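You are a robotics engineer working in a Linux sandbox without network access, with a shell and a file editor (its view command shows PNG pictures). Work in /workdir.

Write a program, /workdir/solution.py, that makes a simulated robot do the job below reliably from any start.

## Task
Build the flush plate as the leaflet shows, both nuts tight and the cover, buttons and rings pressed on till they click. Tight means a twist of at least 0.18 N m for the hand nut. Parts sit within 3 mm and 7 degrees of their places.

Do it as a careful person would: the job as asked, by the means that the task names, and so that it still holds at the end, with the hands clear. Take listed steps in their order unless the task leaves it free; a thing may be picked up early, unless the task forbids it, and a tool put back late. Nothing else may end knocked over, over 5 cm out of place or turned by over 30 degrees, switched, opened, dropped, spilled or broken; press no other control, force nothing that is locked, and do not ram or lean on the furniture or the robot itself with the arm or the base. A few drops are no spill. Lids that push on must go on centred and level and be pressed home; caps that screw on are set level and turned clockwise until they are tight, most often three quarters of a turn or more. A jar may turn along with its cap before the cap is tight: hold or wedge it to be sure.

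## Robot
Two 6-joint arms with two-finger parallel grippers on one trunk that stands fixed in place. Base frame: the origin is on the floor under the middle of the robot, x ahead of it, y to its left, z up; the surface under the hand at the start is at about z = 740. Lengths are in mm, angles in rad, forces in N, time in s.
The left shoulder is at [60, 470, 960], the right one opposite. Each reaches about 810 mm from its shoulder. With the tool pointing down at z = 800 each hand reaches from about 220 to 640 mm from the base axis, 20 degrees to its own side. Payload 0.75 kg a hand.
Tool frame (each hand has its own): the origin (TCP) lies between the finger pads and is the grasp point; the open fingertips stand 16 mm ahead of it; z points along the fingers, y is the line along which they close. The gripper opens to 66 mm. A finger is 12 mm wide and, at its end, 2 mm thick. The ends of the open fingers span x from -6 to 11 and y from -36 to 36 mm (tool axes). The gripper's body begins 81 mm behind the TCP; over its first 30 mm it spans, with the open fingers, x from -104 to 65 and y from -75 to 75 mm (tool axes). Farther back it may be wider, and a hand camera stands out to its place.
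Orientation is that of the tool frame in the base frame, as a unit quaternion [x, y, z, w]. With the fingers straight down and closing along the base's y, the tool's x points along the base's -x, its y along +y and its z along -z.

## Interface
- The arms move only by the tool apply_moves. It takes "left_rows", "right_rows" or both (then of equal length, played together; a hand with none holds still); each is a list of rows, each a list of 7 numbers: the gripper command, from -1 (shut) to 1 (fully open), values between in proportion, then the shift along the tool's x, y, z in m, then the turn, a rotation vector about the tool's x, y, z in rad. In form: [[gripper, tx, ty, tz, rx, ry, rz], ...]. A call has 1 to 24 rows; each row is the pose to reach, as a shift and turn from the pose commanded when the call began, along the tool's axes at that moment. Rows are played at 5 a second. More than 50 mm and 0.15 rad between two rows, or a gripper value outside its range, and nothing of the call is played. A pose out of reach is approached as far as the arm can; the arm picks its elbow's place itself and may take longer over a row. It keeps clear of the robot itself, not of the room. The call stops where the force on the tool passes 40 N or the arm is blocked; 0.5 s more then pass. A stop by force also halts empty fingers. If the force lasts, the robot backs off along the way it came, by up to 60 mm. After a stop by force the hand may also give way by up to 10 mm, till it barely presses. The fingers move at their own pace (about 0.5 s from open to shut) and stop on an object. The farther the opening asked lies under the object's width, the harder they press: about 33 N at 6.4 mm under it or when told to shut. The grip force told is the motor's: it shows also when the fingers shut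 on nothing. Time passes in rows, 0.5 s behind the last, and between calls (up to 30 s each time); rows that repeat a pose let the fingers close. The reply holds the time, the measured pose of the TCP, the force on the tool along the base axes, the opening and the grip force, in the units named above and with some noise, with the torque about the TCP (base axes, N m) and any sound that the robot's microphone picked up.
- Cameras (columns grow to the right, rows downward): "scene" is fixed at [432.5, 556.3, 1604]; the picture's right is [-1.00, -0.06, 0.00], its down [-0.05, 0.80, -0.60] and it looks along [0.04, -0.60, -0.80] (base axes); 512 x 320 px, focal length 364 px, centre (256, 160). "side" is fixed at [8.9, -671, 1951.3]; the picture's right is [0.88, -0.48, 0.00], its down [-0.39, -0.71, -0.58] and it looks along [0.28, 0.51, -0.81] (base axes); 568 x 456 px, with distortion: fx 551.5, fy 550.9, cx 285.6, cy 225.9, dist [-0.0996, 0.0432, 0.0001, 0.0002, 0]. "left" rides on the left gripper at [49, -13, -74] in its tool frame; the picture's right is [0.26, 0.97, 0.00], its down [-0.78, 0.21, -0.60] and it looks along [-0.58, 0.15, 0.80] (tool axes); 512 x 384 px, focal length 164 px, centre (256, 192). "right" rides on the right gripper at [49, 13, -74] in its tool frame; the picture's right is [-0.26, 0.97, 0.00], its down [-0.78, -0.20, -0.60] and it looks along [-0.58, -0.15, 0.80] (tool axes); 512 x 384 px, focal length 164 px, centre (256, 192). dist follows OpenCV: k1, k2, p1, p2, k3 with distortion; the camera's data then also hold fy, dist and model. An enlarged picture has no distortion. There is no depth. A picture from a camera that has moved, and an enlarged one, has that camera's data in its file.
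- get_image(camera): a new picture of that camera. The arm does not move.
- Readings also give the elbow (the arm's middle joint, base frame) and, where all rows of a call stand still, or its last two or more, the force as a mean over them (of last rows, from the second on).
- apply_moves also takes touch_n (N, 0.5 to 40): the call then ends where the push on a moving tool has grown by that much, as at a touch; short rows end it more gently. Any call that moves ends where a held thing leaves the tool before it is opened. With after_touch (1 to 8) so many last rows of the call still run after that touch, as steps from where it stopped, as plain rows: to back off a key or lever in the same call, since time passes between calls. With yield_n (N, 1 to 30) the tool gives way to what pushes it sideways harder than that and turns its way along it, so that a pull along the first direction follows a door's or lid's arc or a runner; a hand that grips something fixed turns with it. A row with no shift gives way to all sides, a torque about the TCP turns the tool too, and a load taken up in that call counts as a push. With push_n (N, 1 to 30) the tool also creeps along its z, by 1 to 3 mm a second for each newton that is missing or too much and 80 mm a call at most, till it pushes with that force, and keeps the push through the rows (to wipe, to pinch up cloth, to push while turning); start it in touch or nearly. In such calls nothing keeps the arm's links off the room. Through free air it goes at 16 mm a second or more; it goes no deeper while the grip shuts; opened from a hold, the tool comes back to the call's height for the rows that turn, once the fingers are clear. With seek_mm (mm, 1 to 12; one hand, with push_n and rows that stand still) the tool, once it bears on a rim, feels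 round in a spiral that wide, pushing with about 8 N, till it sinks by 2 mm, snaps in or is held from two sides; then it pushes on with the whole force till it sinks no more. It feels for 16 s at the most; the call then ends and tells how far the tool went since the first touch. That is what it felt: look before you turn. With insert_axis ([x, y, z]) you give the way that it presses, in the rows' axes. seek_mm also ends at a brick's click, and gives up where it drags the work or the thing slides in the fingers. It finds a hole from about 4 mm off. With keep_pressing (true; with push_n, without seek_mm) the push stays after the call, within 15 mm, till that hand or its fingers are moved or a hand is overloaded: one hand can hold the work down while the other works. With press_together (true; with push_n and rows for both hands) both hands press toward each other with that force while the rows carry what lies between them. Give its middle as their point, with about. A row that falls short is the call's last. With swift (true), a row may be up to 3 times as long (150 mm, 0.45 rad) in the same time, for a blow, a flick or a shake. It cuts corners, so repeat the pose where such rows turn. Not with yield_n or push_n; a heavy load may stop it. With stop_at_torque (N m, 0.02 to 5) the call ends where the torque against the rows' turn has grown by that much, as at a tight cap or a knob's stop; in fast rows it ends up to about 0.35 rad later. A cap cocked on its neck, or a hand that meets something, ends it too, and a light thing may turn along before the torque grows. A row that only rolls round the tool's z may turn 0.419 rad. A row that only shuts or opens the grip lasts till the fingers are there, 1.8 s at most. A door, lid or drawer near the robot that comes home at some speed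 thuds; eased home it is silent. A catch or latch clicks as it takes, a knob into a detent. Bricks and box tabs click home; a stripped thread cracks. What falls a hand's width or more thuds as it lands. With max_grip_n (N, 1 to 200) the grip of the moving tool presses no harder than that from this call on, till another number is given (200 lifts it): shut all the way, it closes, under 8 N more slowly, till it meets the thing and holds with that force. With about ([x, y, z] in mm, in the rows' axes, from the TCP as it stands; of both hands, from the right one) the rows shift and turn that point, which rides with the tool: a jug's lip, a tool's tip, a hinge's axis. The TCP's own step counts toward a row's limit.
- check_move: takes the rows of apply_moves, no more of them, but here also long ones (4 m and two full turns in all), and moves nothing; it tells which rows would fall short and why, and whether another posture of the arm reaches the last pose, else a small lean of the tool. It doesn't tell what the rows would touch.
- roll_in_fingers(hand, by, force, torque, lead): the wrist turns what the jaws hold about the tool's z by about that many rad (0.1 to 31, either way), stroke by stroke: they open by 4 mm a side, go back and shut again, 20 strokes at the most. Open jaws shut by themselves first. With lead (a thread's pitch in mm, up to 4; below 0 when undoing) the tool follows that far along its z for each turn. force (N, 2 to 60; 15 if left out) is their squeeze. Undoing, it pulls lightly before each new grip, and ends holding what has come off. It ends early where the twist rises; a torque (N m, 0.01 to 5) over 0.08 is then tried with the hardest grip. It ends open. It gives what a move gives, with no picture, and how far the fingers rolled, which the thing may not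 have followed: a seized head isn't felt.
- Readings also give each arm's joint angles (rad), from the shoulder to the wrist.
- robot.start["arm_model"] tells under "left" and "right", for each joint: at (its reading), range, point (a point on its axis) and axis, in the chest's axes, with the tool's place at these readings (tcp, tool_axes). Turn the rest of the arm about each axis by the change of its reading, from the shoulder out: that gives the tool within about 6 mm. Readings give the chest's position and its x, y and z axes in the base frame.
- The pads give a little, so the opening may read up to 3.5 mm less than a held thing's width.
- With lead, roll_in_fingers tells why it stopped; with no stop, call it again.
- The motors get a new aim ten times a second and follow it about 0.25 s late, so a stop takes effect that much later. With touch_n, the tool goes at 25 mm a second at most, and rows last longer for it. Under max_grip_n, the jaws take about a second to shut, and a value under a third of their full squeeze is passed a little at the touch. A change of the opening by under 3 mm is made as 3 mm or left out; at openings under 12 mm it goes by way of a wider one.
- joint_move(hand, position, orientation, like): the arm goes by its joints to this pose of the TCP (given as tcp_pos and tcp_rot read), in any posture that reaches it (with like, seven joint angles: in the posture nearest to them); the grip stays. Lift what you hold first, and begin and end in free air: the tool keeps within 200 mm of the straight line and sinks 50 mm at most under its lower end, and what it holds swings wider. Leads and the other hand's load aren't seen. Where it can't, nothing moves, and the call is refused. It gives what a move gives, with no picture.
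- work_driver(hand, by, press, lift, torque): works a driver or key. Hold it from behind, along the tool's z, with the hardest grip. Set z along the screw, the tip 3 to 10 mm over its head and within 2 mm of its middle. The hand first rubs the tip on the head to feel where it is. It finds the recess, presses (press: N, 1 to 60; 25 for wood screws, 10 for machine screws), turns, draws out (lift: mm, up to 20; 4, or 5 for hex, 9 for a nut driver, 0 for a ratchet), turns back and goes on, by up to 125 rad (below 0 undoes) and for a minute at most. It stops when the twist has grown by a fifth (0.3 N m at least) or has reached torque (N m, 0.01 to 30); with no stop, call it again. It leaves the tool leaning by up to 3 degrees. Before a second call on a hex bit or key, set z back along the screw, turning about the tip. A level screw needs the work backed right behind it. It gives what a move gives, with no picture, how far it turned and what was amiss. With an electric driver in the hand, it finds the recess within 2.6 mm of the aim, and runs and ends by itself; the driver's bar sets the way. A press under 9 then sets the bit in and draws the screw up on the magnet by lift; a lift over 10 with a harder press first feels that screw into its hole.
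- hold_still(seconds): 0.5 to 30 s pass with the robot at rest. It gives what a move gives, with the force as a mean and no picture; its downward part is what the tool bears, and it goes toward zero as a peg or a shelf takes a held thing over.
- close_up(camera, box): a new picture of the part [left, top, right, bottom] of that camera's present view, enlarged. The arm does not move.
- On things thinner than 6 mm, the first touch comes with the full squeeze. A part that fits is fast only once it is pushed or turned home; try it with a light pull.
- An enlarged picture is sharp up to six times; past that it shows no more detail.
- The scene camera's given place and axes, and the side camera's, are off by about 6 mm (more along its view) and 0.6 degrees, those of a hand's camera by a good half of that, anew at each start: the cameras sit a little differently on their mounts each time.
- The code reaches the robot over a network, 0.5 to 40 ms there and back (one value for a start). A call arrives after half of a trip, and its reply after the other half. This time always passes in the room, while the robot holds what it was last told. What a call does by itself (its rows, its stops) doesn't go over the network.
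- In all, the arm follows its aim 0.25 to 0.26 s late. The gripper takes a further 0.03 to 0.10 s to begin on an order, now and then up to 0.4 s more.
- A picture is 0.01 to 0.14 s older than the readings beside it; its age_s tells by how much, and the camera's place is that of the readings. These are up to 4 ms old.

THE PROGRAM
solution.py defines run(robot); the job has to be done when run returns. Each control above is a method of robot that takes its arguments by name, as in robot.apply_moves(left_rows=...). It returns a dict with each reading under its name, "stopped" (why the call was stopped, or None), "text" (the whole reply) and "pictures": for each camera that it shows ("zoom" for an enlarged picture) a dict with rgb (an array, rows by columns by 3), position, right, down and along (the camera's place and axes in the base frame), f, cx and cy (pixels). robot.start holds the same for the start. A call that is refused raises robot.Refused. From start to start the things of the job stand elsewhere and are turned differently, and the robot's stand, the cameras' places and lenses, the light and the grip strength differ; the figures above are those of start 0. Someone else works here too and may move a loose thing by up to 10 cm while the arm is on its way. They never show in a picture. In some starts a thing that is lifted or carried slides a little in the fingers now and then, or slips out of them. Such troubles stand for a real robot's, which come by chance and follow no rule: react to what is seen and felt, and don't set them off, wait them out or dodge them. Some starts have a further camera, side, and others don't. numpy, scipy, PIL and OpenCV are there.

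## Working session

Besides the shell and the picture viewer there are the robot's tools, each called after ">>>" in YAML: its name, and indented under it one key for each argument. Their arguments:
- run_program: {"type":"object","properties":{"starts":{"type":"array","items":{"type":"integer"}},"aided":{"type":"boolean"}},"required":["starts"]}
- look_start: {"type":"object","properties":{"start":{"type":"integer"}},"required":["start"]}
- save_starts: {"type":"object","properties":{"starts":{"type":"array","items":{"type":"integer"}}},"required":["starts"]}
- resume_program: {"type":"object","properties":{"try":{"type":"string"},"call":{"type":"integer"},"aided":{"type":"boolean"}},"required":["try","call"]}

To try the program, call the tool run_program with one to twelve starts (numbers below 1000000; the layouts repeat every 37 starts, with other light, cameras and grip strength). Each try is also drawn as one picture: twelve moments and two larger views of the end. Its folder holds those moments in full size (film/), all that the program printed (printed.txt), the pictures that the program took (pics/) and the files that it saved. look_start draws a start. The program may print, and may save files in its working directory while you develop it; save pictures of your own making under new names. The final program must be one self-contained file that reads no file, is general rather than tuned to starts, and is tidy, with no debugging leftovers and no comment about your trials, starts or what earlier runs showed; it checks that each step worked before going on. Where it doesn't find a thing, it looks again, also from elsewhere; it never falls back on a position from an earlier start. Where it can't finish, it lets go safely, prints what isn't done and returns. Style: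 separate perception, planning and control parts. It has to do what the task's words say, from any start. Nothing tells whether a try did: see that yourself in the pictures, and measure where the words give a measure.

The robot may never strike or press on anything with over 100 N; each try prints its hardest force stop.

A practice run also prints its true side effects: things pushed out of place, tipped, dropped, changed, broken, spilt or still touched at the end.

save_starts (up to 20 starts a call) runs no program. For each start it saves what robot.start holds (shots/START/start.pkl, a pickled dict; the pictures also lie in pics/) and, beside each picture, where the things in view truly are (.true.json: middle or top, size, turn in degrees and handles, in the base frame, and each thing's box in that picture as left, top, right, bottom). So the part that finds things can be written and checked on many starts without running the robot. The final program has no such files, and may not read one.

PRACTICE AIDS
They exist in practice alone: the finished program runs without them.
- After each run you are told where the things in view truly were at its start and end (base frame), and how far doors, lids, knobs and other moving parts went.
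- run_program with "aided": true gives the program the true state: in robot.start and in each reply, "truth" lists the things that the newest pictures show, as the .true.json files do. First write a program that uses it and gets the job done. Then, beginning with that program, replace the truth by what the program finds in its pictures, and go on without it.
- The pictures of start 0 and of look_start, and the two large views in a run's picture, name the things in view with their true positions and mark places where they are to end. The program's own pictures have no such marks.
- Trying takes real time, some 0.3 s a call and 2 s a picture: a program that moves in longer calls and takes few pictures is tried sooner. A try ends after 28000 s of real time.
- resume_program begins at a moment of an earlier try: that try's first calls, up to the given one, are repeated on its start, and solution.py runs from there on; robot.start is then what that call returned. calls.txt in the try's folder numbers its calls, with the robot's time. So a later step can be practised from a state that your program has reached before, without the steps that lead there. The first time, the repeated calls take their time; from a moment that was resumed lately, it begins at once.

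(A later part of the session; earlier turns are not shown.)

```bash
cd /workdir; cat src/a_math.py src/b_model.py
```

```text
"""Builds the flush plate with two arms, guided by the hand cameras.

The file has five parts: geometry, models of the things and of the robot, perception, planning
and control. Lengths are in mm, angles in rad. Poses are 4 x 4 matrices. The "work frame" has its
origin under the middle of the back plate, on top of the board, with x toward the wall and z up.
"""
from functools import partial

import cv2
import numpy as np
from scipy.ndimage import distance_transform_edt, gaussian_filter1d, maximum_filter
from scipy.spatial import ConvexHull, cKDTree
from scipy.spatial.transform import Rotation

# ======================================================================================
# Geometry
# ======================================================================================

X, Y, Z = np.eye(3)
norm = np.linalg.norm


def unit(v):
    v = np.asarray(v, float)
    return v / np.maximum(norm(v, axis=-1, keepdims=True), 1e-12)


def wrap(angle):
    return (angle + np.pi) % (2 * np.pi) - np.pi


def turn(vector):
    """Rotation matrix of a rotation vector."""
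    return cv2.Rodrigues(np.asarray(vector, float))[0]


def turn_of(rotation):
    return Rotation.from_matrix(rotation).as_rotvec()


def turn_between(a, b):
    """The shortest rotation vector that takes direction a to direction b."""
    axis = np.cross(a, b)
    if norm(axis) < 1e-9:
        axis = np.cross(a, X if abs(a[0]) < 0.9 else Y) * 1e-9
    return unit(axis) * np.arctan2(norm(axis), np.dot(a, b))


def frame(position=(0, 0, 0), rotation=np.eye(3)):
    pose = np.eye(4)
    pose[:3, :3], pose[:3, 3] = rotation, position
    return pose


def level(x, y, z=0.0, yaw=0.0):
    return frame((x, y, z), turn(Z * yaw))


def yaw_of(pose):
    return np.arctan2(pose[1, 0] - pose[0, 1], pose[0, 0] + pose[1, 1])


def tilt_of(pose):
    return np.arccos(np.clip(pose[2, 2], -1, 1))


def inv(pose):
    return frame(-pose[:3, :3].T @ pose[:3, 3], pose[:3, :3].T)


def put(pose, points):
    return np.asarray(points, float) @ pose[:3, :3].T + pose[:3, 3]


def shifted(pose, shift):
    return frame(pose[:3, 3] + shift, pose[:3, :3])


def raised(pose, height):
    return shifted(pose, Z * height)


def nudged(pose, step, centre=None):
    """The pose shifted by step[:3] and turned by step[3:] about a centre (else its origin)."""
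    centre = pose[:3, 3] if centre is None else centre
    rotation = turn(step[3:])
    return frame(rotation @ (pose[:3, 3] - centre) + centre + step[:3], rotation @ pose[:3, :3])


def step_between(a, b):
    """The step for which nudged(a, step) is b."""
    return np.r_[b[:3, 3] - a[:3, 3], turn_of(b[:3, :3] @ a[:3, :3].T)]


def skew(v):
    return np.array([[0, -v[2], v[1]], [v[2], 0, -v[0]], [-v[1], v[0], 0]])


def spread(shift, angle):
    """Covariance of a step with these standard deviations."""
    return np.diag(np.r_[np.ones(3) * shift, np.ones(3) * angle] ** 2)


def grid(low, high, spacing):
    """The multiples of a spacing between two corners, as rows by columns by 2."""
    return np.stack(np.meshgrid(*[np.arange(np.ceil(a / spacing), b / spacing) * spacing for a, b in zip(low, high)],
                                indexing='ij'), -1)


# ======================================================================================
# Models of the things and of the robot
# ======================================================================================

class Shape:
    """A rigid shape: samples along its edges, for matching pictures, and the solids it fills.

    A sample holds its place, its tangent, the normals of the two faces that meet there, its
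    spacing, how well it shows when both faces are seen, and its number along the edge."""

    def __init__(self):
        self.edges, self.walls, self.solids = np.zeros((0, 15)), [], []

    @staticmethod
    def _samples(points, tangent, face_a, face_b, spacing, crease):
        one = np.ones((len(points), 1))
        return np.hstack([points, tangent * one, face_a * one, face_b * one, spacing * one, crease * one,
                          np.arange(len(points))[:, None]])

    def line(self, p, q, face_a, face_b, crease=1.0):
        p, q = np.array(p, float), np.array(q, float)
        count = 8 * int(np.ceil(norm(q - p) / 12))
        points = p + (q - p) * ((np.arange(count) + 0.5) / count)[:, None]
        self.edges = np.vstack([self.edges, self._samples(points, unit(q - p), unit(face_a), unit(face_b),
                                                          norm(q - p) / count, crease)])
        return self

    def prism(self, corners, bottom, top, which='tsb', crease=1.0):
        """Top, side and bottom edges of an upright prism whose corners run anticlockwise."""
        corners = np.c_[corners, np.zeros(len(corners))]
        for p, q, r in zip(corners, np.roll(corners, -1, 0), np.roll(corners, -2, 0)):
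            face = np.cross(q - p, Z)
            if 't' in which:
                self.line(p + Z * top, q + Z * top, face, Z, crease)
            if 'b' in which:
                self.line(p + Z * bottom, q + Z * bottom, face, -Z, crease)
            if 's' in which:
                self.line(q + Z * bottom, q + Z * top, face, np.cross(r - q, Z), crease)
        return self

    def box(self, low, high, which='', holes=()):
        """A solid box with upright holes (x, y, radius), and those of its edges that are named."""
        (x0, y0, z0), (x1, y1, z1) = low, high = np.sort([low, high], axis=0)
        self.solids.append((np.vstack([np.eye(3), -np.eye(3)]), np.r_[high, -low], None, holes))
        return self.prism([(x0, y0), (x1, y0), (x1, y1), (x0, y1)], z0, z1, which)

    def hull(self, points):
        planes = np.unique(np.round(ConvexHull(points).equations, 6), axis=0)
        self.solids.append((planes[:, :3], -planes[:, 3], None, ()))
        return self

    def tube(self, bore, radius, bottom, top, at=(0, 0)):
        self.solids.append((np.array([Z, -Z]), np.array([top, -bottom]), (*at, radius), [(*at, bore)] * bool(bore)))
        return self

    def lathe(self, profile, at=(0, 0), crease=0.5):
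        """Edges of a turned profile of (radius, z) points that has the material on its left."""
        profile = np.array(profile, float)
        way = unit(np.diff(profile, axis=0))
        for (radius, z), before, after in zip(profile[1:], way, way[1:]):
            count = int(max(32, 2 ** np.ceil(np.log2(8 * radius))))
            angle = np.arange(count) * 2 * np.pi / count
            out = np.c_[np.cos(angle), np.sin(angle), 0 * angle]
            faces = [out * w[1] - Z * w[0] for w in (before, after)]
            self.edges = np.vstack([self.edges, self._samples(out * radius + (*at, z), np.cross(Z, out), *faces,
                                                              2 * np.pi * radius / count, crease)])
        self.walls += [(np.array([*at, 0.0]), p[0], p[1], q[1]) for p, q, w in zip(profile, profile[1:], way)
                       if w[1] > 0.98 and q[1] - p[1] > 2]
        return self

    def samples(self, eye):
        """The edge samples, with the outlines that round walls have as seen from a point."""
        rows = [self.edges]
        for axis, radius, bottom, top in self.walls:
            toward = (eye - axis) * (1, 1, 0)
            if norm(toward) < 1.2 * radius:
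                continue
            cosine, toward = radius / norm(toward), unit(toward)
            for side in (-1, 1):
                out = toward * cosine + np.cross(Z, toward) * side * np.sqrt(1 - cosine ** 2)
                heights = bottom + (top - bottom) * (np.arange(16)[:, None] + 0.5) / 16
                rows.append(self._samples(axis + out * radius + Z * heights, Z, out + 0.2 * toward,
                                          out - 0.2 * toward, (top - bottom) / 16, 1))
        return np.vstack(rows)

    def first_hit(self, origin, rays, graze=0.0):
        """How far unit rays run till they enter a solid and stay in it for more than a graze."""
        def through_circle(x, y, radius):
            offset, flat = origin[:2] - (x, y), rays[:, :2]
            a, b = (flat ** 2).sum(1) + 1e-12, flat @ offset
            square = b * b - a * (offset @ offset - radius ** 2)
            half = np.sqrt(np.maximum(square, 0))
            return np.where(square > 0, (-b - half) / a, np.inf), np.where(square > 0, (half - b) / a, -np.inf)

        nearest = np.full(len(rays), np.inf)
        for normals, levels, circle, holes in self.solids:
            slope = normals @ rays.T
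            slope[np.abs(slope) < 1e-9] = 1e-9
            cross = (levels - normals @ origin)[:, None] / slope
            enter, leave = np.where(slope < 0, cross, -np.inf).max(0), np.where(slope > 0, cross, np.inf).min(0)
            if circle:
                a, b = through_circle(*circle)
                enter, leave = np.maximum(enter, a), np.minimum(leave, b)
            for hole in holes:
                a, b = through_circle(*hole)
                enter = np.where((a <= enter + graze) & (b > enter), b, enter)
            nearest = np.where((leave > enter + graze) & (enter > 0), np.minimum(nearest, enter), nearest)
        return nearest

    def distance(self, points):
        """A lower bound on the distance of points from the solids; negative inside."""
        nearest = np.full(len(points), np.inf)
        for normals, levels, circle, holes in self.solids:
            away = (normals @ points.T - levels[:, None]).max(0)
            if circle:
                away = np.maximum(away, np.hypot(*(points[:, :2] - circle[:2]).T) - circle[2])
            for x, y, radius in holes:
                away = np.maximum(away, radius - np.hypot(*(points[:, :2] - (x, y)).T))
            nearest = np.minimum(nearest, away)
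        return nearest


class Body:
    def __init__(self, shape, pose=None):
        self.shape, self.pose = shape, np.eye(4) if pose is None else pose


def clearance(points, bodies):
    """For each point, its least distance from the bodies."""
    return np.min([body.shape.distance(put(inv(body.pose), points)) for body in bodies], axis=0)


def relief(cells, bodies):
    """The height of the bodies' tops over points."""
    eye = Z * 1e5
    rays = unit(cells.reshape(-1, 2) @ np.eye(2, 3) - eye)
    hits = [body.shape.first_hit(put(inv(body.pose), eye), rays @ body.pose[:3, :3]) for body in bodies]
    return (eye[2] + np.min(hits, axis=0) * rays[:, 2]).reshape(cells.shape[:-1])


# The back plate and what goes on it. Heights count from the board.
PLATE_TOP, POST_TOP, SOCKET_TOP, STUD_TOP = 8.0, 40.9, 18.1, 34.1
PITCH = 42.0  # studs (along x), sockets and cover holes (along y) lie this far from the middle
PLATE_HALF, COVER_HALF = np.array([60.8, 93.8]), np.array([65, 98])
COUNTER = -9.0
BOARD = np.array([[-160.0, -340.0], [220.0, 320.0]])


def plate_shape():
    shape = Shape().box((*-PLATE_HALF, 0), (*PLATE_HALF, PLATE_TOP - 0.45), 't')
    for a in (-1, 1):
        for b in (-1, 1):
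            shape.box((a * 51.05, b * 84.2, PLATE_TOP), (a * 60.95, b * 93.8, POST_TOP), 'ts')
        shape.lathe([(15, PLATE_TOP), (10, PLATE_TOP), (10, SOCKET_TOP - 0.9), (9.1, SOCKET_TOP), (7.2, SOCKET_TOP),
                     (6.3, SOCKET_TOP - 0.9), (6.3, PLATE_TOP)], (0, a * PITCH))
        shape.tube(6.3, 10, PLATE_TOP, SOCKET_TOP, (0, a * PITCH))
        shape.lathe([(2.93, PLATE_TOP), (2.93, STUD_TOP - 1), (1.95, STUD_TOP), (0, STUD_TOP)], (a * PITCH, 0))
        shape.tube(0, 3, PLATE_TOP, STUD_TOP, (a * PITCH, 0))
    return shape


def board_shape():
    """The board with the wooden blocks that hold the back plate."""
    shape = Shape().box((*BOARD[0], COUNTER), (*BOARD[1], -0.6))
    (x0, y0), (x1, y1) = BOARD
    shape.line((x0, y0, -0.6), (x0, y1, -0.6), -X, Z)
    for b, y in ((-1, y0), (1, y1)):
        shape.line((x0, y, -0.6), (x1, y, -0.6), b * Y, Z)
        for a in (-1, 1):
            shape.box((a * 39.55, b * 94.7, 0), (a * 69.4, b * 102.35, 7), 'ts')
            shape.box((a * 61.7, b * 72.6, 0), (a * 69.4, b * 102.35, 7), 'ts')
    return shape


def leaflet_shape():
    low, high = [[np.array([104.6 + 0.24 * z, y, z]) for y in (-280.5, 140.5)] for z in (0.5, 296)]
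    face = (-1, 0, 0.24)
    shape = Shape().line(*low, face, -Z).line(low[0], high[0], face, -Y).line(low[1], high[1], face, Y)
    return shape.hull(low + high + [(219, y, 0) for y in (-280, 140)])


def fixtures_shape():
    """The other wooden rails, rings and pegs on the board."""
    shape = Shape()
    for a in (-1, 1):
        shape.box((117, 240 + a * 17, 0), (153, 240 + a * 27, 10))
    for x, y, radius in ((-35, 155, 12), (-35, 217, 12), (-35, 277, 6), (-97, 277, 6), (-97, 217, 3), (-97, 155, 3),
                         (-100, -151, 5.5), (-100, -224, 5.5)):
        shape.tube(0, radius, 0, 10, (x, y))
    return shape


def room_shape():
    """The counter, the wall and the row of toiletries beside the board."""
    shape = Shape().box((-175, -1200, -100), (230, 1200, COUNTER)).box((220, -1200, -100), (400, 1200, 900))
    return shape.box((-116, -420, COUNTER), (30, -372, 14)).box((55, -420, COUNTER), (112, -372, 65))


def brace_shape():
    half = [(54, -13), (54, 13), (16, 13), (16, 64), (-16, 64), (-16, 13)]
    shape = Shape().prism(half + [(-x, -y) for x, y in half], 0, 10, crease=0.5)
    wide, narrow = [(0, a * PITCH, 10.5) for a in (-1, 1)], [(a * PITCH, 0, 3.5) for a in (-1, 1)]
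    for x, y, radius in wide + narrow:
        shape.lathe([(radius + 2, 10), (radius, 10), (radius, 0), (radius + 2, 0)], (x, y), 0.7)
    return shape.box((-16, -64, 0), (16, 64, 10), holes=wide).box((-54, -13, 0), (54, 13, 10), holes=narrow)


COVER_HOLES = [(0, PITCH, 26.8), (0, -PITCH, 20.9)]


def cover_shape():
    shape = Shape().prism([(-65, -98), (65, -98), (65, 98), (-65, 98)], 0, 37)
    for x, y, radius in COVER_HOLES:
        shape.lathe([(radius + 5, 37), (radius, 37), (radius, 33), (radius + 5, 33)], (x, y), 1)
    for a in (-1, 1):
        shape.box((a * 62, -98, 0), (a * 65, 98, 37)).box((-65, a * 95, 0), (65, a * 98, 37))
    return shape.box((-65, -98, 33), (65, 98, 37), holes=COVER_HOLES)


def rod_shape():
    return Shape().lathe([(0, 0), (5, 0), (6, 1), (6, 33), (5, 34), (0, 34)]).tube(0, 6, 0, 34)


def spring_shape():
    """The tube whose outline is nearest to that of the coils."""
    bore, radius, bottom, top = 7.45, 8.65, 0.75, 13.25
    profile = [(bore, 7), (bore, bottom), (radius, bottom), (radius, top), (bore, top), (bore, 7)]
    return Shape().lathe(profile, crease=0).tube(bore, radius, bottom, top)


def nut_shape():
    shape = Shape().lathe([(0, 0), (8, 0), (8, 6), (13.3, 6), (14.05, 6.8), (14.05, 16), (13.1, 17), (4.4, 17),
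                           (3.4, 16), (3.4, 0)])
    return shape.tube(3.4, 14, 6, 17).tube(3.4, 8, 0, 6)


def button_shape(radius):
    edge = radius + 0.15
    shape = Shape().lathe([(0, 0), (10, 0), (10, 10), (edge - 1.3, 10), (edge, 11.3), (edge, 22.5),
                           (edge - 1.55, 24), (0, 24)])
    return shape.tube(0, radius, 10, 24).tube(0, 10, 0, 10)


def ring_shape(radius):
    bore, spigot = radius - 5.8, radius - 3
    shape = Shape().lathe([(bore, 5), (bore, 0.7), (bore + 0.7, 0), (spigot, 0), (spigot, 5), (radius - 0.7, 5),
                           (radius, 5.6), (radius, 10.15), (radius - 0.8, 11), (bore + 0.8, 11), (bore, 10.15), (bore, 5)])
    return shape.tube(bore, radius, 5, 11).tube(bore, spigot, 0, 5)


PINCH = np.array([2.6, 0, 10])  # the middle of the pads' ends, in the tool frame
TIP = np.array([7.6, 0, 16])  # the edge of the fingertips that is lowest when the tool leans


def finger_corners(gap, side):
    """Corners of a finger's cross-sections, from its tip to its root, in the tool frame."""
    sections = [(16, -2.4, 7.6, -0.1, 1.7), (-24, -16.6, 15.5, 3.95, 20), (-48, -25, 27, 5, 36), (-85, -30, 27, 5, 36)]
    return np.array([[(x, side * (gap / 2 + y), z) for x, y in ((x1, y0), (x1, y1), (x0, y1), (x0, y0))]
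                     for z, x0, x1, y0, y1 in sections])


def fingers_shape(gap):
    shape = Shape()
    for side in (-1, 1):
        corners = finger_corners(gap, side)
        tip, base = corners[:2]
        faces = np.cross(np.roll(tip, -1, 0) - tip, base - tip)
        faces *= np.sign(((tip - corners[:2].mean((0, 1))) * faces).sum(1))[:, None]
        for k in range(4):
            shape.line(tip[k], tip[(k + 1) % 4], faces[k], Z, 0.5).line(tip[k], base[k], faces[k - 1], faces[k], 0.5)
        shape.hull(corners[:2].reshape(-1, 3)).hull(corners[1:].reshape(-1, 3))
    return shape


def box_points(low, high, spacing):
    grid = np.meshgrid(*[np.linspace(a, b, int((b - a) / spacing) + 2) for a, b in zip(low, high)])
    points = np.stack(grid, -1).reshape(-1, 3)
    return points[(np.isclose(points, low) | np.isclose(points, high)).any(1)]


HAND_POINTS = np.vstack([box_points((-32, -77, -100), (32, 77, -66), 12), box_points((30, -30, -105), (66, 30, -70), 12),
                         box_points((-116, -24, -140), (-40, 24, -92), 16), box_points((-40, -36, -235), (36, 36, -100), 24)])


def tool_points(gap):
    """Points on the hand and on its fingers, in the tool frame."""
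    points = [HAND_POINTS]
    for side in (-1, 1):
        corners = finger_corners(gap, side)
        for lower, upper, rings in zip(corners, corners[1:3], (10, 4)):
            for along in np.arange(rings) / rings:
                ring = lower + (upper - lower) * along
                points += [ring + (np.roll(ring, 1, 0) - ring) * k / 3 for k in range(3)]
    return np.vstack(points)


# Colours as logarithms relative to the board's wood: brightness, red over green and blue over green,
# and how far each may stray.
WHITE, BLACK = ((0.4, -0.17, 0.3), (0.35, 0.1, 0.13)), ((-0.95, -0.2, 0.32), (0.4, 0.13, 0.16))
RED, BLUE = ((-0.6, 0.8, 0.12), (0.7, 0.35, 0.25)), ((-0.45, -0.45, 0.8), (0.7, 0.22, 0.24))
STEEL, GOLD = ((-0.1, -0.13, 0.26), (0.55, 0.1, 0.13)), ((-0.1, 0, -0.2), (0.6, 0.15, 0.35))


class Kind:
    """What is known of a kind of part.

    `pinches` are the places where it can be taken: x, y, the heading along the pads, the width
    between them and a cost. The fingertips reach down to the height `tips` on it. `spins` are the
    turns about its axis that leave it alike. `topples` are the tilts, in degrees, at which it can
    lie when it does not stand; then it is taken at the height `waist` along its axis."""

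    def __init__(self, shape, colour, radius, height, tips, waist=None, topples=(), pinches=None, spins=None,
                 reversible=False):
        self.shape, self.radius, self.height, self.tips, self.waist = shape, radius, height, tips, waist
        self.colour, self.topples, self.reversible = np.array(colour), np.radians(topples), reversible
        self.round = pinches is None
        self.pinches = pinches or [(0, 0, 0, 2 * radius, 0)]
        self.spins = spins or np.arange(24) * np.pi / 12
        self.middle = Z * height / 2
        points = np.random.default_rng(0).uniform(-1, 1, (8000, 3)) * (radius, radius, height / 2) + self.middle
        depths = shape.distance(points)
        self.core = points[depths < depths.min() / 3][:32]

    def grounded(self, yaw, tilt):
        """Its pose when it touches level ground, with its middle over the origin."""
        rotation = turn(Z * yaw) @ turn(Y * tilt)
        return frame((*-(rotation @ self.middle)[:2], -(self.shape.edges[:, :3] @ rotation[2]).min()), rotation)

    def attitudes(self, toppled):
        """The poses in which it can rest on level ground."""
        if toppled:
            return [self.grounded(k * np.pi / 6, tilt) for tilt in self.topples for k in range(12 if tilt < 3 else 1)]
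        return [self.grounded(yaw, 0) for yaw in np.arange(0, 2 * np.pi / len(self.spins) - 0.01, np.pi / 12)]

    def readings(self, pose):
        """The poses that a part can be taken to have: one that lies may have either end for its top."""
        flipped = pose @ frame(Z * self.height, turn(Y * np.pi))
        return [one for one in ([pose, flipped] if self.reversible else [pose]) if one is pose or tilt_of(one) < 2]


def both_ways(pinches):
    return [(x, y, heading + back, width, cost) for x, y, heading, width, cost in pinches for back in (0, np.pi)]


BRACE = Kind(brace_shape(), BLACK, 66, 10, 1.5, spins=[0, np.pi], pinches=both_ways(
    [(-x, 0, 0, 26, x / 60) for x in (32, 44)] + [(0, y, np.pi / 2, 32, y / 60) for y in (29, 42, 55)]))
COVER = Kind(cover_shape(), WHITE, 118, 37, 25, spins=[0], pinches=both_ways(
    [(0, -3, 0, 37, 0), (0, -80.5, 0, 36, 1.5), (0, 83.5, 0, 30, 1.5),
     (-43, -PITCH, np.pi / 2, 45, 2), (-46, PITCH, np.pi / 2, 39, 2)]))
NUT = Kind(nut_shape(), WHITE, 13.6, 17, 5, 11.5, (45, 65, 90, 180))
RED_ROD, BLUE_ROD = [Kind(rod_shape(), colour, 6, 34, 17, 23, (90,), reversible=True) for colour in (RED, BLUE)]
SPRING = Kind(spring_shape(), STEEL, 9, 14, 2.5, 7, (90,), reversible=True)
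LARGE_BUTTON, SMALL_BUTTON = [Kind(button_shape(radius), WHITE, radius, 24, 16, 17, (45, 90, 180)) for radius in (23, 17)]
LARGE_RING, SMALL_RING = [Kind(ring_shape(radius), GOLD, radius, 11, 4.5, 7, (18, 180)) for radius in (29.6, 23.65)]


class Part(Body):
    """A part: where it is believed to be, and where it belongs.

    On its way down it first meets what takes it at the height `entry`, and comes to rest at the
    height `rest` until it is screwed or pressed home."""

    def __init__(self, name, kind, place, entry, rest, home):
        super().__init__(kind.shape)
        self.name, self.kind, self.seat, self.entry, self.rest = name, kind, level(*place, home), entry, rest
        self.pose, self.seated, self.last_seen, self.tries = None, False, None, 0

    def lose(self):
        self.pose, self.seated, self.last_seen = None, False, self.pose

    @property
    def in_place(self):
        """Whether it lies on what takes it, about as far down as it goes by itself."""
        return self.pose is not None and self.lines_up(self.pose, self.rest + 3, 0.15)

    def lines_up(self, pose, height, tilt):
        """Whether a pose is in line with its place, and within this height and tilt."""
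        turned = 0 if self.kind.round else np.abs(wrap(yaw_of(pose) - np.array(self.kind.spins))).min()
        return (norm(pose[:2, 3] - self.seat[:2, 3]) < 3 and self.seat[2, 3] - 3 < pose[2, 3] < height
                and tilt_of(pose) < tilt and turned < 0.06)

    @property
    def proud(self):
        """How far it stands above its home."""
        return self.pose[2, 3] - self.seat[2, 3]

    def at(self, height):
        return raised(self.seat, height - self.seat[2, 3])

    def corners(self, pose=None):
        reach = self.kind.radius * (1 if self.kind.round else 0.8)
        return put(self.pose if pose is None else pose,
                   [(x, y, z) for x in (-reach, reach) for y in (-reach, reach) for z in (0, self.kind.height)])


def parts_list():
    """The parts in the leaflet's order."""
    middle, red, blue = (0, 0), (0, PITCH), (0, -PITCH)
    return [Part('cross brace', BRACE, middle, STUD_TOP, 8, 8),
            Part('far hand nut', NUT, (PITCH, 0), STUD_TOP, 24, 18),
            Part('near hand nut', NUT, (-PITCH, 0), STUD_TOP, 24, 18),
            Part('red push rod', RED_ROD, red, SOCKET_TOP, 8, 8),
            Part('blue push rod', BLUE_ROD, blue, SOCKET_TOP, 8, 8),
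            Part('spring on the red rod', SPRING, red, 42, 18, 18),
            Part('spring on the blue rod', SPRING, blue, 42, 18, 18),
            Part('cover plate', COVER, middle, POST_TOP, 10, 9),
            Part('large flush button', LARGE_BUTTON, red, 42, 33, 32),
            Part('small flush button', SMALL_BUTTON, blue, 42, 33, 32),
            Part('large trim ring', LARGE_RING, red, 56, 42, 41),
            Part('small trim ring', SMALL_RING, blue, 56, 42, 41)]
```

```bash
cd /workdir; cat src/c_kin.py src/d_see.py
```

```text
class Linkage:
    """Closed-form kinematics of one arm, in the base frame.

    The joints are: waist, shoulder, elbow, forearm roll, wrist pitch and hand roll. All are zero
    with the arm stretched out level along x; the pitches count downward."""

    TOOL = np.array([[0.0, 0, 1], [0, 1, 0], [-1, 0, 0]])

    def __init__(self, model, chest):
        self.used = [k for k, (low, high) in enumerate(model['range']) if high > low]
        points, tcp = np.array(model['point']) + chest, np.array(model['tcp']) + chest
        self.shoulder = points[1]
        self.upper = norm(points[3] - points[1])
        self.fore = norm(points[5] - points[3])
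        self.hand = norm(tcp - points[5])
        q = self.inverse(frame(tcp, np.transpose(model['tool_axes'])))
        self.sign = np.sign((self.chain(q)[2] * np.array(model['axis'])[self.used]).sum(1))
        self.zero = q - self.sign * np.array(model['at'])[self.used]
        self.low, self.high = np.sort(self.sign * np.array(model['range'])[self.used].T + self.zero, axis=0)

    def chain(self, q):
        """The tool's pose, and a point on and the direction of each joint's axis."""
        rotation, point, points, axes = np.eye(3), self.shoulder, [], []
        for angle, axis, length in zip(q, (Z, Y, Y, X, Y, X), (0, self.upper, self.fore, 0, self.hand, 0)):
            points.append(point)
            axes.append(rotation @ axis)
            rotation = rotation @ turn(axis * angle)
            point = point + rotation[:, 0] * length
        return frame(point, rotation @ self.TOOL), np.array(points), np.array(axes)

    def forward(self, q):
        return self.chain(q)[0]

    def jacobian(self, q, point=None):
        """Step of the tool, about a point that rides with it, per turn of each joint."""
        pose, points, axes = self.chain(q)
        point = pose[:3, 3] if point is None else point
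        return np.vstack([np.cross(axes, point - points).T, axes.T])

    def stretch(self, pose):
        """Distance from the shoulder to the wrist."""
        return norm(pose[..., :3, 3] - pose[..., :3, 2] * self.hand - self.shoulder, axis=-1)

    def inverse(self, pose):
        x, y, z = pose[:3, 3] - pose[:3, 2] * self.hand - self.shoulder
        cosine = (x * x + y * y + z * z - self.upper ** 2 - self.fore ** 2) / (2 * self.upper * self.fore)
        waist, elbow = np.arctan2(y, x), np.arccos(np.clip(cosine, -1, 0.999))
        shoulder = -np.arctan2(z, np.hypot(x, y)) - np.arctan2(self.fore * np.sin(elbow),
                                                               self.upper + self.fore * np.cos(elbow))
        r = (turn(Z * waist) @ turn(Y * (shoulder + elbow))).T @ pose[:3, :3] @ self.TOOL.T
        return np.array([waist, shoulder, elbow, np.arctan2(r[1, 0], -r[2, 0]),
                         np.arccos(np.clip(r[0, 0], -1, 1)), np.arctan2(r[0, 1], r[0, 2])])

    def fuse(self, pose, angles):
        """Joint angles that agree best with a reading of the tool's pose and of the joints."""
        q = self.sign * np.array(angles)[self.used] + self.zero
        weight = np.r_[[1 / 0.06] * 3, [1 / 0.0006] * 3]
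        rows = np.vstack([self.jacobian(q) * weight[:, None], np.eye(6) / 0.0008])
        misfit = np.r_[step_between(self.forward(q), pose) * weight, np.zeros(6)]
        return q + np.linalg.lstsq(rows, misfit, rcond=None)[0]


def pointing(heading, tilt):
    """Tool orientation: the fingers close level and lean toward the heading by the tilt."""
    return turn(Z * heading) @ turn(-Y * tilt) @ np.diag([-1.0, 1, -1])


# ======================================================================================
# Perception
# ======================================================================================

class Picture:
    """A picture with its pinhole camera. `told` is the camera's pose as the robot gives it,
    `screens` are bodies that hide things in this picture alone, and `wood` is the board's colour."""

    def __init__(self, data):
        left, _, right = np.linalg.svd(np.transpose([data['right'], data['down'], data['along']]))
        self.told = frame(data['position'], left @ right)
        self.pose = self.told
        self.rgb = np.clip(data['rgb'], 0, 255).astype(np.uint8)
        self.focal, self.centre = data['f'], np.array([data['cx'], data['cy']]) - 0.5
        self.size = np.array(self.rgb.shape[1::-1])
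        self.screens, self.wood, self._edge_maps = [], None, {}

    def project(self, points):
        """Pixels and depths of points."""
        local = put(inv(self.pose), points)
        return local[..., :2] / np.maximum(local[..., 2:], 1e-3) * self.focal + self.centre, local[..., 2]

    def inside(self, pixels, margin=3):
        return ((pixels > margin) & (pixels < self.size - 1 - margin)).all(-1)

    def shows(self, points, bodies=()):
        """Which points lie in the picture, hidden by nothing."""
        pixels, depth = self.project(points)
        shown = self.inside(pixels) & (depth > 15)
        shown[shown] = in_sight(self.pose[:3, 3], points[shown], [*bodies, *self.screens])
        return shown

    def colours(self, points):
        """Logarithms of the colours at a two-dimensional array of points."""
        pixels = self.project(points)[0]
        return np.log(np.concatenate([lookup(self.rgb, some) for some in np.array_split(pixels, len(pixels) // 2000 + 1)]) + 8)

    def likeness(self, points, colour):
        """For each row of points, how well they have a colour (0 to 1)."""
        tints = (self.colours(points) - self.wood) @ np.array([[1 / 3, 1, 0], [1 / 3, -1, -1], [1 / 3, 0, 1]])
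        return np.exp(-0.5 * (((tints - colour[0]) / colour[1]) ** 2).sum(-1)).mean(-1)

    def flow(self, points, centre):
        """How the pixels of points move per step of those points about a centre."""
        axes, local = self.pose[:3, :3].T, put(inv(self.pose), points)
        shift = (axes[:2] - (local[:, :2] / local[:, 2:])[:, :, None] * axes[2]) * (self.focal / local[:, 2, None, None])
        return np.concatenate([shift, np.cross((points - centre)[:, None], shift)], 2)

    def edges_at(self, pixels, blur):
        """Edge strength, levelled out, as a vector of twice the edge normal's angle."""
        shrink = max(1, int(blur / 1.5))
        if blur not in self._edge_maps:
            scale = max(0.8, blur / 3)
            smooth = cv2.GaussianBlur(np.log(self.rgb + np.float32(24)), (0, 0), scale)
            across, down = cv2.Sobel(smooth, cv2.CV_32F, 1, 0) / 8, cv2.Sobel(smooth, cv2.CV_32F, 0, 1) / 8
            xx, yy, xy = [(a * b) @ np.ones(3, np.float32) for a, b in ((across, across), (down, down), (across, down))]
            levelled = np.dstack([xx - yy, 2 * xy]) / (xx + yy + (0.06 / scale) ** 2)[..., None]
            blurred = cv2.GaussianBlur(levelled, (0, 0), blur * 0.7)[::shrink, ::shrink]
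            self._edge_maps[blur] = (blurred * 10000).astype(np.int16)
        return lookup(self._edge_maps[blur], pixels / shrink) / 10000

    def find_edges(self, pixels, normals, reach):
        """Offset along its normal of the best edge near each pixel, and trust in it (0 to 1)."""
        half = int(np.ceil(2 * (reach + 3)))
        offsets = np.arange(-half, half + 1) * 0.5
        line, along = pixels[:, None] + offsets[:, None] * normals[:, None], normals[:, None, ::-1] * (-1, 1)
        profile = np.mean([lookup(self.rgb, line + k * along, cv2.BORDER_REPLICATE) for k in range(-2, 3)], axis=0)
        slope = 2 * norm(gaussian_filter1d(profile, 1.4, axis=1, order=1), axis=2) / (profile.mean((1, 2))[:, None] + 30)
        before, here, after = slope[:, :-2], slope[:, 1:-1], slope[:, 2:]
        offsets = offsets[1:-1]
        merit = np.sqrt(here) * np.exp(-0.7 * (offsets / reach) ** 2) * ((here >= before) & (here > after)
                                                                         & (np.abs(offsets) <= reach))
        best = np.arange(len(pixels)), merit.argmax(1)
        before, here, after, found = before[best], here[best], after[best], merit[best] > 0
        fine = 0.25 * (before - after) / np.minimum(before - 2 * here + after, -1e-9)
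        return (offsets[best[1]] + fine) * found, found * here ** 2 / (here ** 2 + 0.04 ** 2)


def lookup(image, pixels, border=cv2.BORDER_CONSTANT):
    """Interpolated values of an image at a two-dimensional array of pixels."""
    return np.float32(cv2.remap(image, np.asarray(pixels, np.float32), None, cv2.INTER_LINEAR, borderMode=border))


def in_sight(eye, points, bodies, own=None):
    """Which points no body hides. The points may lie on the surface of the body `own`."""
    rays, free = unit(points - eye), np.ones(len(points), bool)
    for body in bodies:
        back = inv(body.pose)
        hit = body.shape.first_hit(put(back, eye), rays @ back[:3, :3].T, 1.2 if body is own else 0)
        free &= hit > norm(points - eye, axis=1) - 1.5
    return free


class Outline:
    """The samples of some bodies' edges that a picture should show, about `spacing` pixels apart."""

    def __init__(self, picture, bodies, screens=(), spacing=4.0):
        eye, parts = picture.pose[:3, 3], []
        for body in bodies:
            local_eye = put(inv(body.pose), eye)
            samples = body.shape.samples(local_eye)
            a, b = [((local_eye - samples[:, :3]) * samples[:, k:k + 3]).sum(1) > 0 for k in (6, 9)]
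            weights = np.where(a & b, samples[:, 13], a | b)
            points = put(body.pose, samples[:, :3])
            pixels, depth = picture.project(points)
            tangent = (picture.project(points + 0.01 * samples[:, 3:6] @ body.pose[:3, :3].T)[0] - pixels) * 100
            length = norm(tangent, axis=1) + 1e-9
            every = 2 ** np.clip(np.round(np.log2(spacing / (length * samples[:, 12]))), 0, 8)
            keep = np.flatnonzero((weights > 0) & (depth > 15) & picture.inside(pixels)
                                  & (samples[:, 14] % every == every // 2) & (length * depth > 0.25 * picture.focal))
            if len(keep):
                keep = keep[in_sight(eye, points[keep], [*bodies, *screens, *picture.screens], body)]
            parts.append((points[keep], pixels[keep], unit(tangent[keep, ::-1] * (1, -1)), weights[keep],
                          picture.focal / depth[keep]))
        self.picture = picture
        self.points, self.pixels, self.normals, self.weights, self.scale = map(np.concatenate, zip(*parts))

    def agreement(self, pixels, blur):
        """For each set of pixels (sets x samples x 2), the sum of the edges that fit the samples."""
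        x, y = self.normals.T
        wanted = (np.c_[x * x - y * y, 2 * x * y] * self.weights[:, None]).astype(np.float32).ravel()
        return np.concatenate([self.picture.edges_at(some, blur).reshape(len(some), -1) @ wanted
                               for some in np.array_split(pixels, len(pixels) // 2000 + 1)])


class Match:
    """Lays the edges of bodies on those in pictures, by one step of them all about a centre.

    `cov` is the covariance of that step beforehand. `riders` move along and `screens` stay; both
    only hide edges. Afterwards `step` is the best step, `information` its inverse covariance as
    the pictures alone give it, `share` the part of the visible edges that was found and `count`
    the number of samples."""

    def __init__(self, pictures, bodies, cov, centre, screens=(), riders=(), seed=0):
        self.pictures, self.bodies, self.riders, self.screens = pictures, bodies, riders, list(screens)
        self.rng = np.random.default_rng(seed)
        self.centre, self.cov = np.array(centre, float), cov + np.eye(6) * 1e-12
        self.step, self.information, self.share, self.count = np.zeros(6), np.zeros((6, 6)), 0.0, 0
        for shrink in (1.0, 0.35):
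            self._search(np.linalg.cholesky(self.cov) * shrink)
        for width in (10, 6, 4, 4):
            self._refine(width)

    def moved(self, pose):
        return nudged(pose, self.step, self.centre)

    def _outlines(self, spacing):
        bodies, riders = [[Body(b.shape, self.moved(b.pose)) for b in group] for group in (self.bodies, self.riders)]
        outlines = [Outline(picture, bodies, riders + self.screens, spacing) for picture in self.pictures]
        return [(o, o.picture.flow(o.points, self.centre + self.step[:3])) for o in outlines if len(o.points) > 5]

    def _search(self, root):
        """Random search that narrows down while the edge maps sharpen."""
        views = [(o, (flow @ root).astype(np.float32)) for o, flow in self._outlines(7)]
        sways = [np.sqrt((flow ** 2).sum((1, 2)).mean()) for _, flow in views]
        if not views or max(sways) < 2:
            return
        mean, width, best = np.zeros(6), np.eye(6), np.zeros((1, 6))
        for sharpening in (3, 4.5, 6, 9, 13):
            tries = np.vstack([best, mean + self.rng.standard_normal((1000, 6)) @ width.T]).astype(np.float32)
            score = 0
            for (outline, flow), sway in zip(views, sways):
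                blur = 1.5 * 2 ** (np.clip(np.round(2 * np.log2(sway / sharpening / 1.5)), 0, 5) / 2)
                pixels = (tries @ flow.reshape(-1, 6).T).reshape(len(tries), -1, 2) + outline.pixels.astype(np.float32)
                score = score + outline.agreement(pixels, blur)
            best = tries[np.argsort(0.004 * abs(score.max()) * (tries ** 2).sum(1) - score)[:30]]
            mean, width = best[:10].mean(0), np.linalg.cholesky(np.cov(best.T) * 1.2 + 1e-4 * np.eye(6))
        self.step = self.step + root @ best[0]

    def _refine(self, width):
        """Robust least squares on the nearest edges, within `width` times their usual misfit."""
        rows = []
        for outline, flow in self._outlines(4):
            usual = np.hypot(0.35, 0.1 * np.median(outline.scale))
            offsets, trust = outline.picture.find_edges(outline.pixels, outline.normals, width * usual)
            rows.append((np.einsum('ni,nij->nj', outline.normals, flow) / usual, offsets / usual, trust, outline.weights))
        if not rows:
            return
        slopes, offsets, trust, weights = map(np.concatenate, zip(*rows))
        prior, change = np.linalg.inv(self.cov), np.zeros(6)
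        for _ in range(6):
            misfit = offsets - slopes @ change
            # Neighbouring samples err alike, so each counts for a fifth.
            pull = slopes.T * (0.2 * weights * trust / (1 + (3.5 * misfit / width) ** 2) ** 2)
            change = np.linalg.solve(pull @ slopes + prior, pull @ offsets - prior @ self.step)
        self.step, self.information, self.count = self.step + change, pull @ slopes, len(misfit)
        self.share = ((np.abs(misfit) < 1.7) * trust * weights).sum() / weights.sum()

    @property
    def cov_after(self):
        return np.linalg.inv(self.information + np.linalg.inv(self.cov))


def board_places(pictures, bodies, height):
    """Likely poses of the work frame in the base frame, the best first, from far pictures."""
    xs, ys, yaws = np.arange(300, 700, 8.0), np.arange(-260, 260, 8.0), np.radians(np.arange(-12, 13, 3))
    places = np.stack(np.meshgrid(xs, ys, [height], indexing='ij'), -1).reshape(-1, 1, 3)
    middle, score = places.mean((0, 1)), np.zeros((len(yaws), len(places)))
    for picture, blur in pictures:
        for k, yaw in enumerate(yaws):
            picture.pose = picture.told
            outline = Outline(picture, [Body(b.shape, level(*middle, yaw) @ b.pose) for b in bodies], spacing=8)
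            if len(outline.points):
                score[k] += outline.agreement(picture.project(outline.points - middle + places)[0], blur)
    score = score.reshape(len(yaws), len(xs), len(ys))
    peaks = np.argwhere(score == maximum_filter(score, (5, 7, 7)))
    peaks = peaks[np.argsort(-score[tuple(peaks.T)])]
    return [(level(xs[i], ys[j], height, yaws[k]), score[k, i, j]) for k, i, j in peaks[:5]]


def scan_for(kind, attitude, places, spacing, pictures, shown):
    """How well pictures show a part in an attitude at each of some places, by its colour and its
    edges. `shown` tells for each picture and place how much that picture counts."""
    core, colours, edges = put(attitude, kind.core), np.zeros(shown.shape), np.zeros(shown.shape)
    for picture, weights, row in zip(pictures, shown, colours):
        some = np.flatnonzero(weights)
        if len(some):
            row[some] = picture.likeness(places[some, None] + core[::3], kind.colour)
    colour = (colours * shown).sum(0) / (shown.sum(0) + 0.1)
    likely = np.flatnonzero(colour > 0.3)
    patches = np.unique(places[likely, :2] // (40 + 0.6 * kind.radius), axis=0, return_inverse=True)[1].ravel()
    for patch in np.unique(patches):
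        for picture, weights, row in zip(pictures, shown, edges):
            some = likely[(patches == patch) & (weights[likely] > 0)]
            if len(some):
                middle = places[some].mean(0)
                outline = Outline(picture, [Body(kind.shape, shifted(attitude, middle))], spacing=2 + kind.radius / 5)
                if len(outline.points) > 8:
                    blur = 1.5 * 2 ** (np.clip(np.round(2 * np.log2(0.5 * spacing * outline.scale[0])), 0, 6) / 2)
                    pixels = picture.project(outline.points - middle + places[some, None])[0]
                    row[some] = outline.agreement(pixels, blur) / outline.weights.sum()
    return (edges * np.sqrt(colours) * shown).sum(0) / (shown.sum(0) + 0.3)


class Calibration:
    """Where one hand truly is in the work frame, learnt from where its camera is found to be.

    The unknowns are the work frame's place and turn (4), an offset of each joint (6) and the
    error of the camera's mount (6). What they leave over varies smoothly with the posture, and
    drifts from sight to sight, since the plate and the board lie loose."""

    LEFT_OVER, JITTER, REACH = spread(0.8, 0.005), spread(0.1, 0.0007), 0.4
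    DRIFT, JUMP = spread((0.25, 0.25, 0.12), (0.0003, 0.0003, 0.0008)), spread((8, 8, 2), (0.008, 0.008, 0.02))

    def __init__(self, link, place, mount, mount_cov):
        self.link, self.mount = link, mount
        self.guess = np.r_[place[:3, 3], yaw_of(place), np.zeros(12)]
        self.prior = np.diag(np.r_[14, 14, 2, 0.03, [0.03] * 6, np.zeros(6)] ** 2)
        self.prior[10:, 10:] = mount_cov
        self.values, self.sights, self.drifted = self.guess, [], 0
        self.postures, self.slopes = np.zeros((0, 6)), np.zeros((0, 16))
        self.pulls, self.inverse = np.zeros((0, 6)), np.zeros((0, 0))

    @property
    def base(self):
        """The base frame in the work frame."""
        return inv(level(*self.values[:4]))

    @property
    def camera_in_tool(self):
        return nudged(self.mount, self.values[10:])

    def _nominal(self, q):
        """The camera's pose by the unknowns alone, and its slopes in them."""
        base, q = self.base, q + self.values[4:10]
        tool = self.link.forward(q)
        camera = tool @ self.camera_in_tool
        axes, tool_axes = np.kron(np.eye(2), base[:3, :3]), np.kron(np.eye(2), tool[:3, :3])
        place = -np.c_[np.eye(6)[:, :3], np.r_[np.cross(Z, camera[:3, 3] - self.values[:3]), Z]]
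        return base @ camera, axes @ np.hstack([place, self.link.jacobian(q, camera[:3, 3]), tool_axes])

    def _likeness(self, q):
        return np.exp(-0.5 * ((self.postures - q) ** 2).sum(1) / self.REACH ** 2)

    def camera(self, q):
        nominal = self.base @ self.link.forward(q + self.values[4:10]) @ self.camera_in_tool
        return nudged(nominal, self.LEFT_OVER @ (self._likeness(q) @ self.pulls))

    def camera_cov(self, q):
        slopes = self._nominal(q)[1]
        shared = slopes @ self.prior @ self.slopes.T + np.kron(self._likeness(q), self.LEFT_OVER)
        return slopes @ self.prior @ slopes.T + self.LEFT_OVER + self.JITTER - shared @ self.inverse @ shared.T

    def tool(self, q):
        return self.camera(q) @ inv(self.camera_in_tool)

    def true_joints(self, tool):
        return self.link.inverse(inv(self.base) @ tool)

    def joints(self, tool, rounds=2):
        """The joint readings at which the tool has this pose."""
        q = self.true_joints(tool) - self.values[4:10]
        for _ in range(rounds):
            q = self.true_joints(tool @ inv(self.tool(q)) @ self.base @ self.link.forward(q + self.values[4:10]))
            q = q - self.values[4:10]
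        return q

    def learn(self, q, camera, information, jumped=False):
        """Takes in that the camera was found at this pose while the joints read q."""
        self.drifted = self.drifted + (self.JUMP if jumped else self.DRIFT)
        self.sights.append((q, camera, np.linalg.inv(information + np.linalg.inv(spread(50, 0.3))) + self.JITTER,
                            self.drifted))
        if len(self.sights) > 36:
            postures = np.array([sight[0] for sight in self.sights])
            del self.sights[np.argmin([norm(postures[k + 1:] - postures[k], axis=1).min() for k in range(32)])]
        self.postures = np.array([sight[0] for sight in self.sights])
        since = [self.drifted - sight[3] for sight in self.sights]
        noise = np.kron([self._likeness(posture) for posture in self.postures], self.LEFT_OVER)
        noise += np.block([[np.minimum(a, b) for a in since] for b in since])
        for k, sight in enumerate(self.sights):
            noise[6 * k:6 * k + 6, 6 * k:6 * k + 6] += sight[2]
        for _ in range(3 if len(self.sights) < 8 else 1):
            poses, slopes = zip(*[self._nominal(posture) for posture in self.postures])
            self.slopes = np.vstack(slopes)
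            misfit = np.concatenate([step_between(pose, sight[1]) for pose, sight in zip(poses, self.sights)])
            self.inverse = np.linalg.inv(self.slopes @ self.prior @ self.slopes.T + noise)
            pulls = self.inverse @ (misfit + self.slopes @ (self.values - self.guess))
            self.values, self.pulls = self.guess + self.prior @ self.slopes.T @ pulls, pulls.reshape(-1, 6)
```

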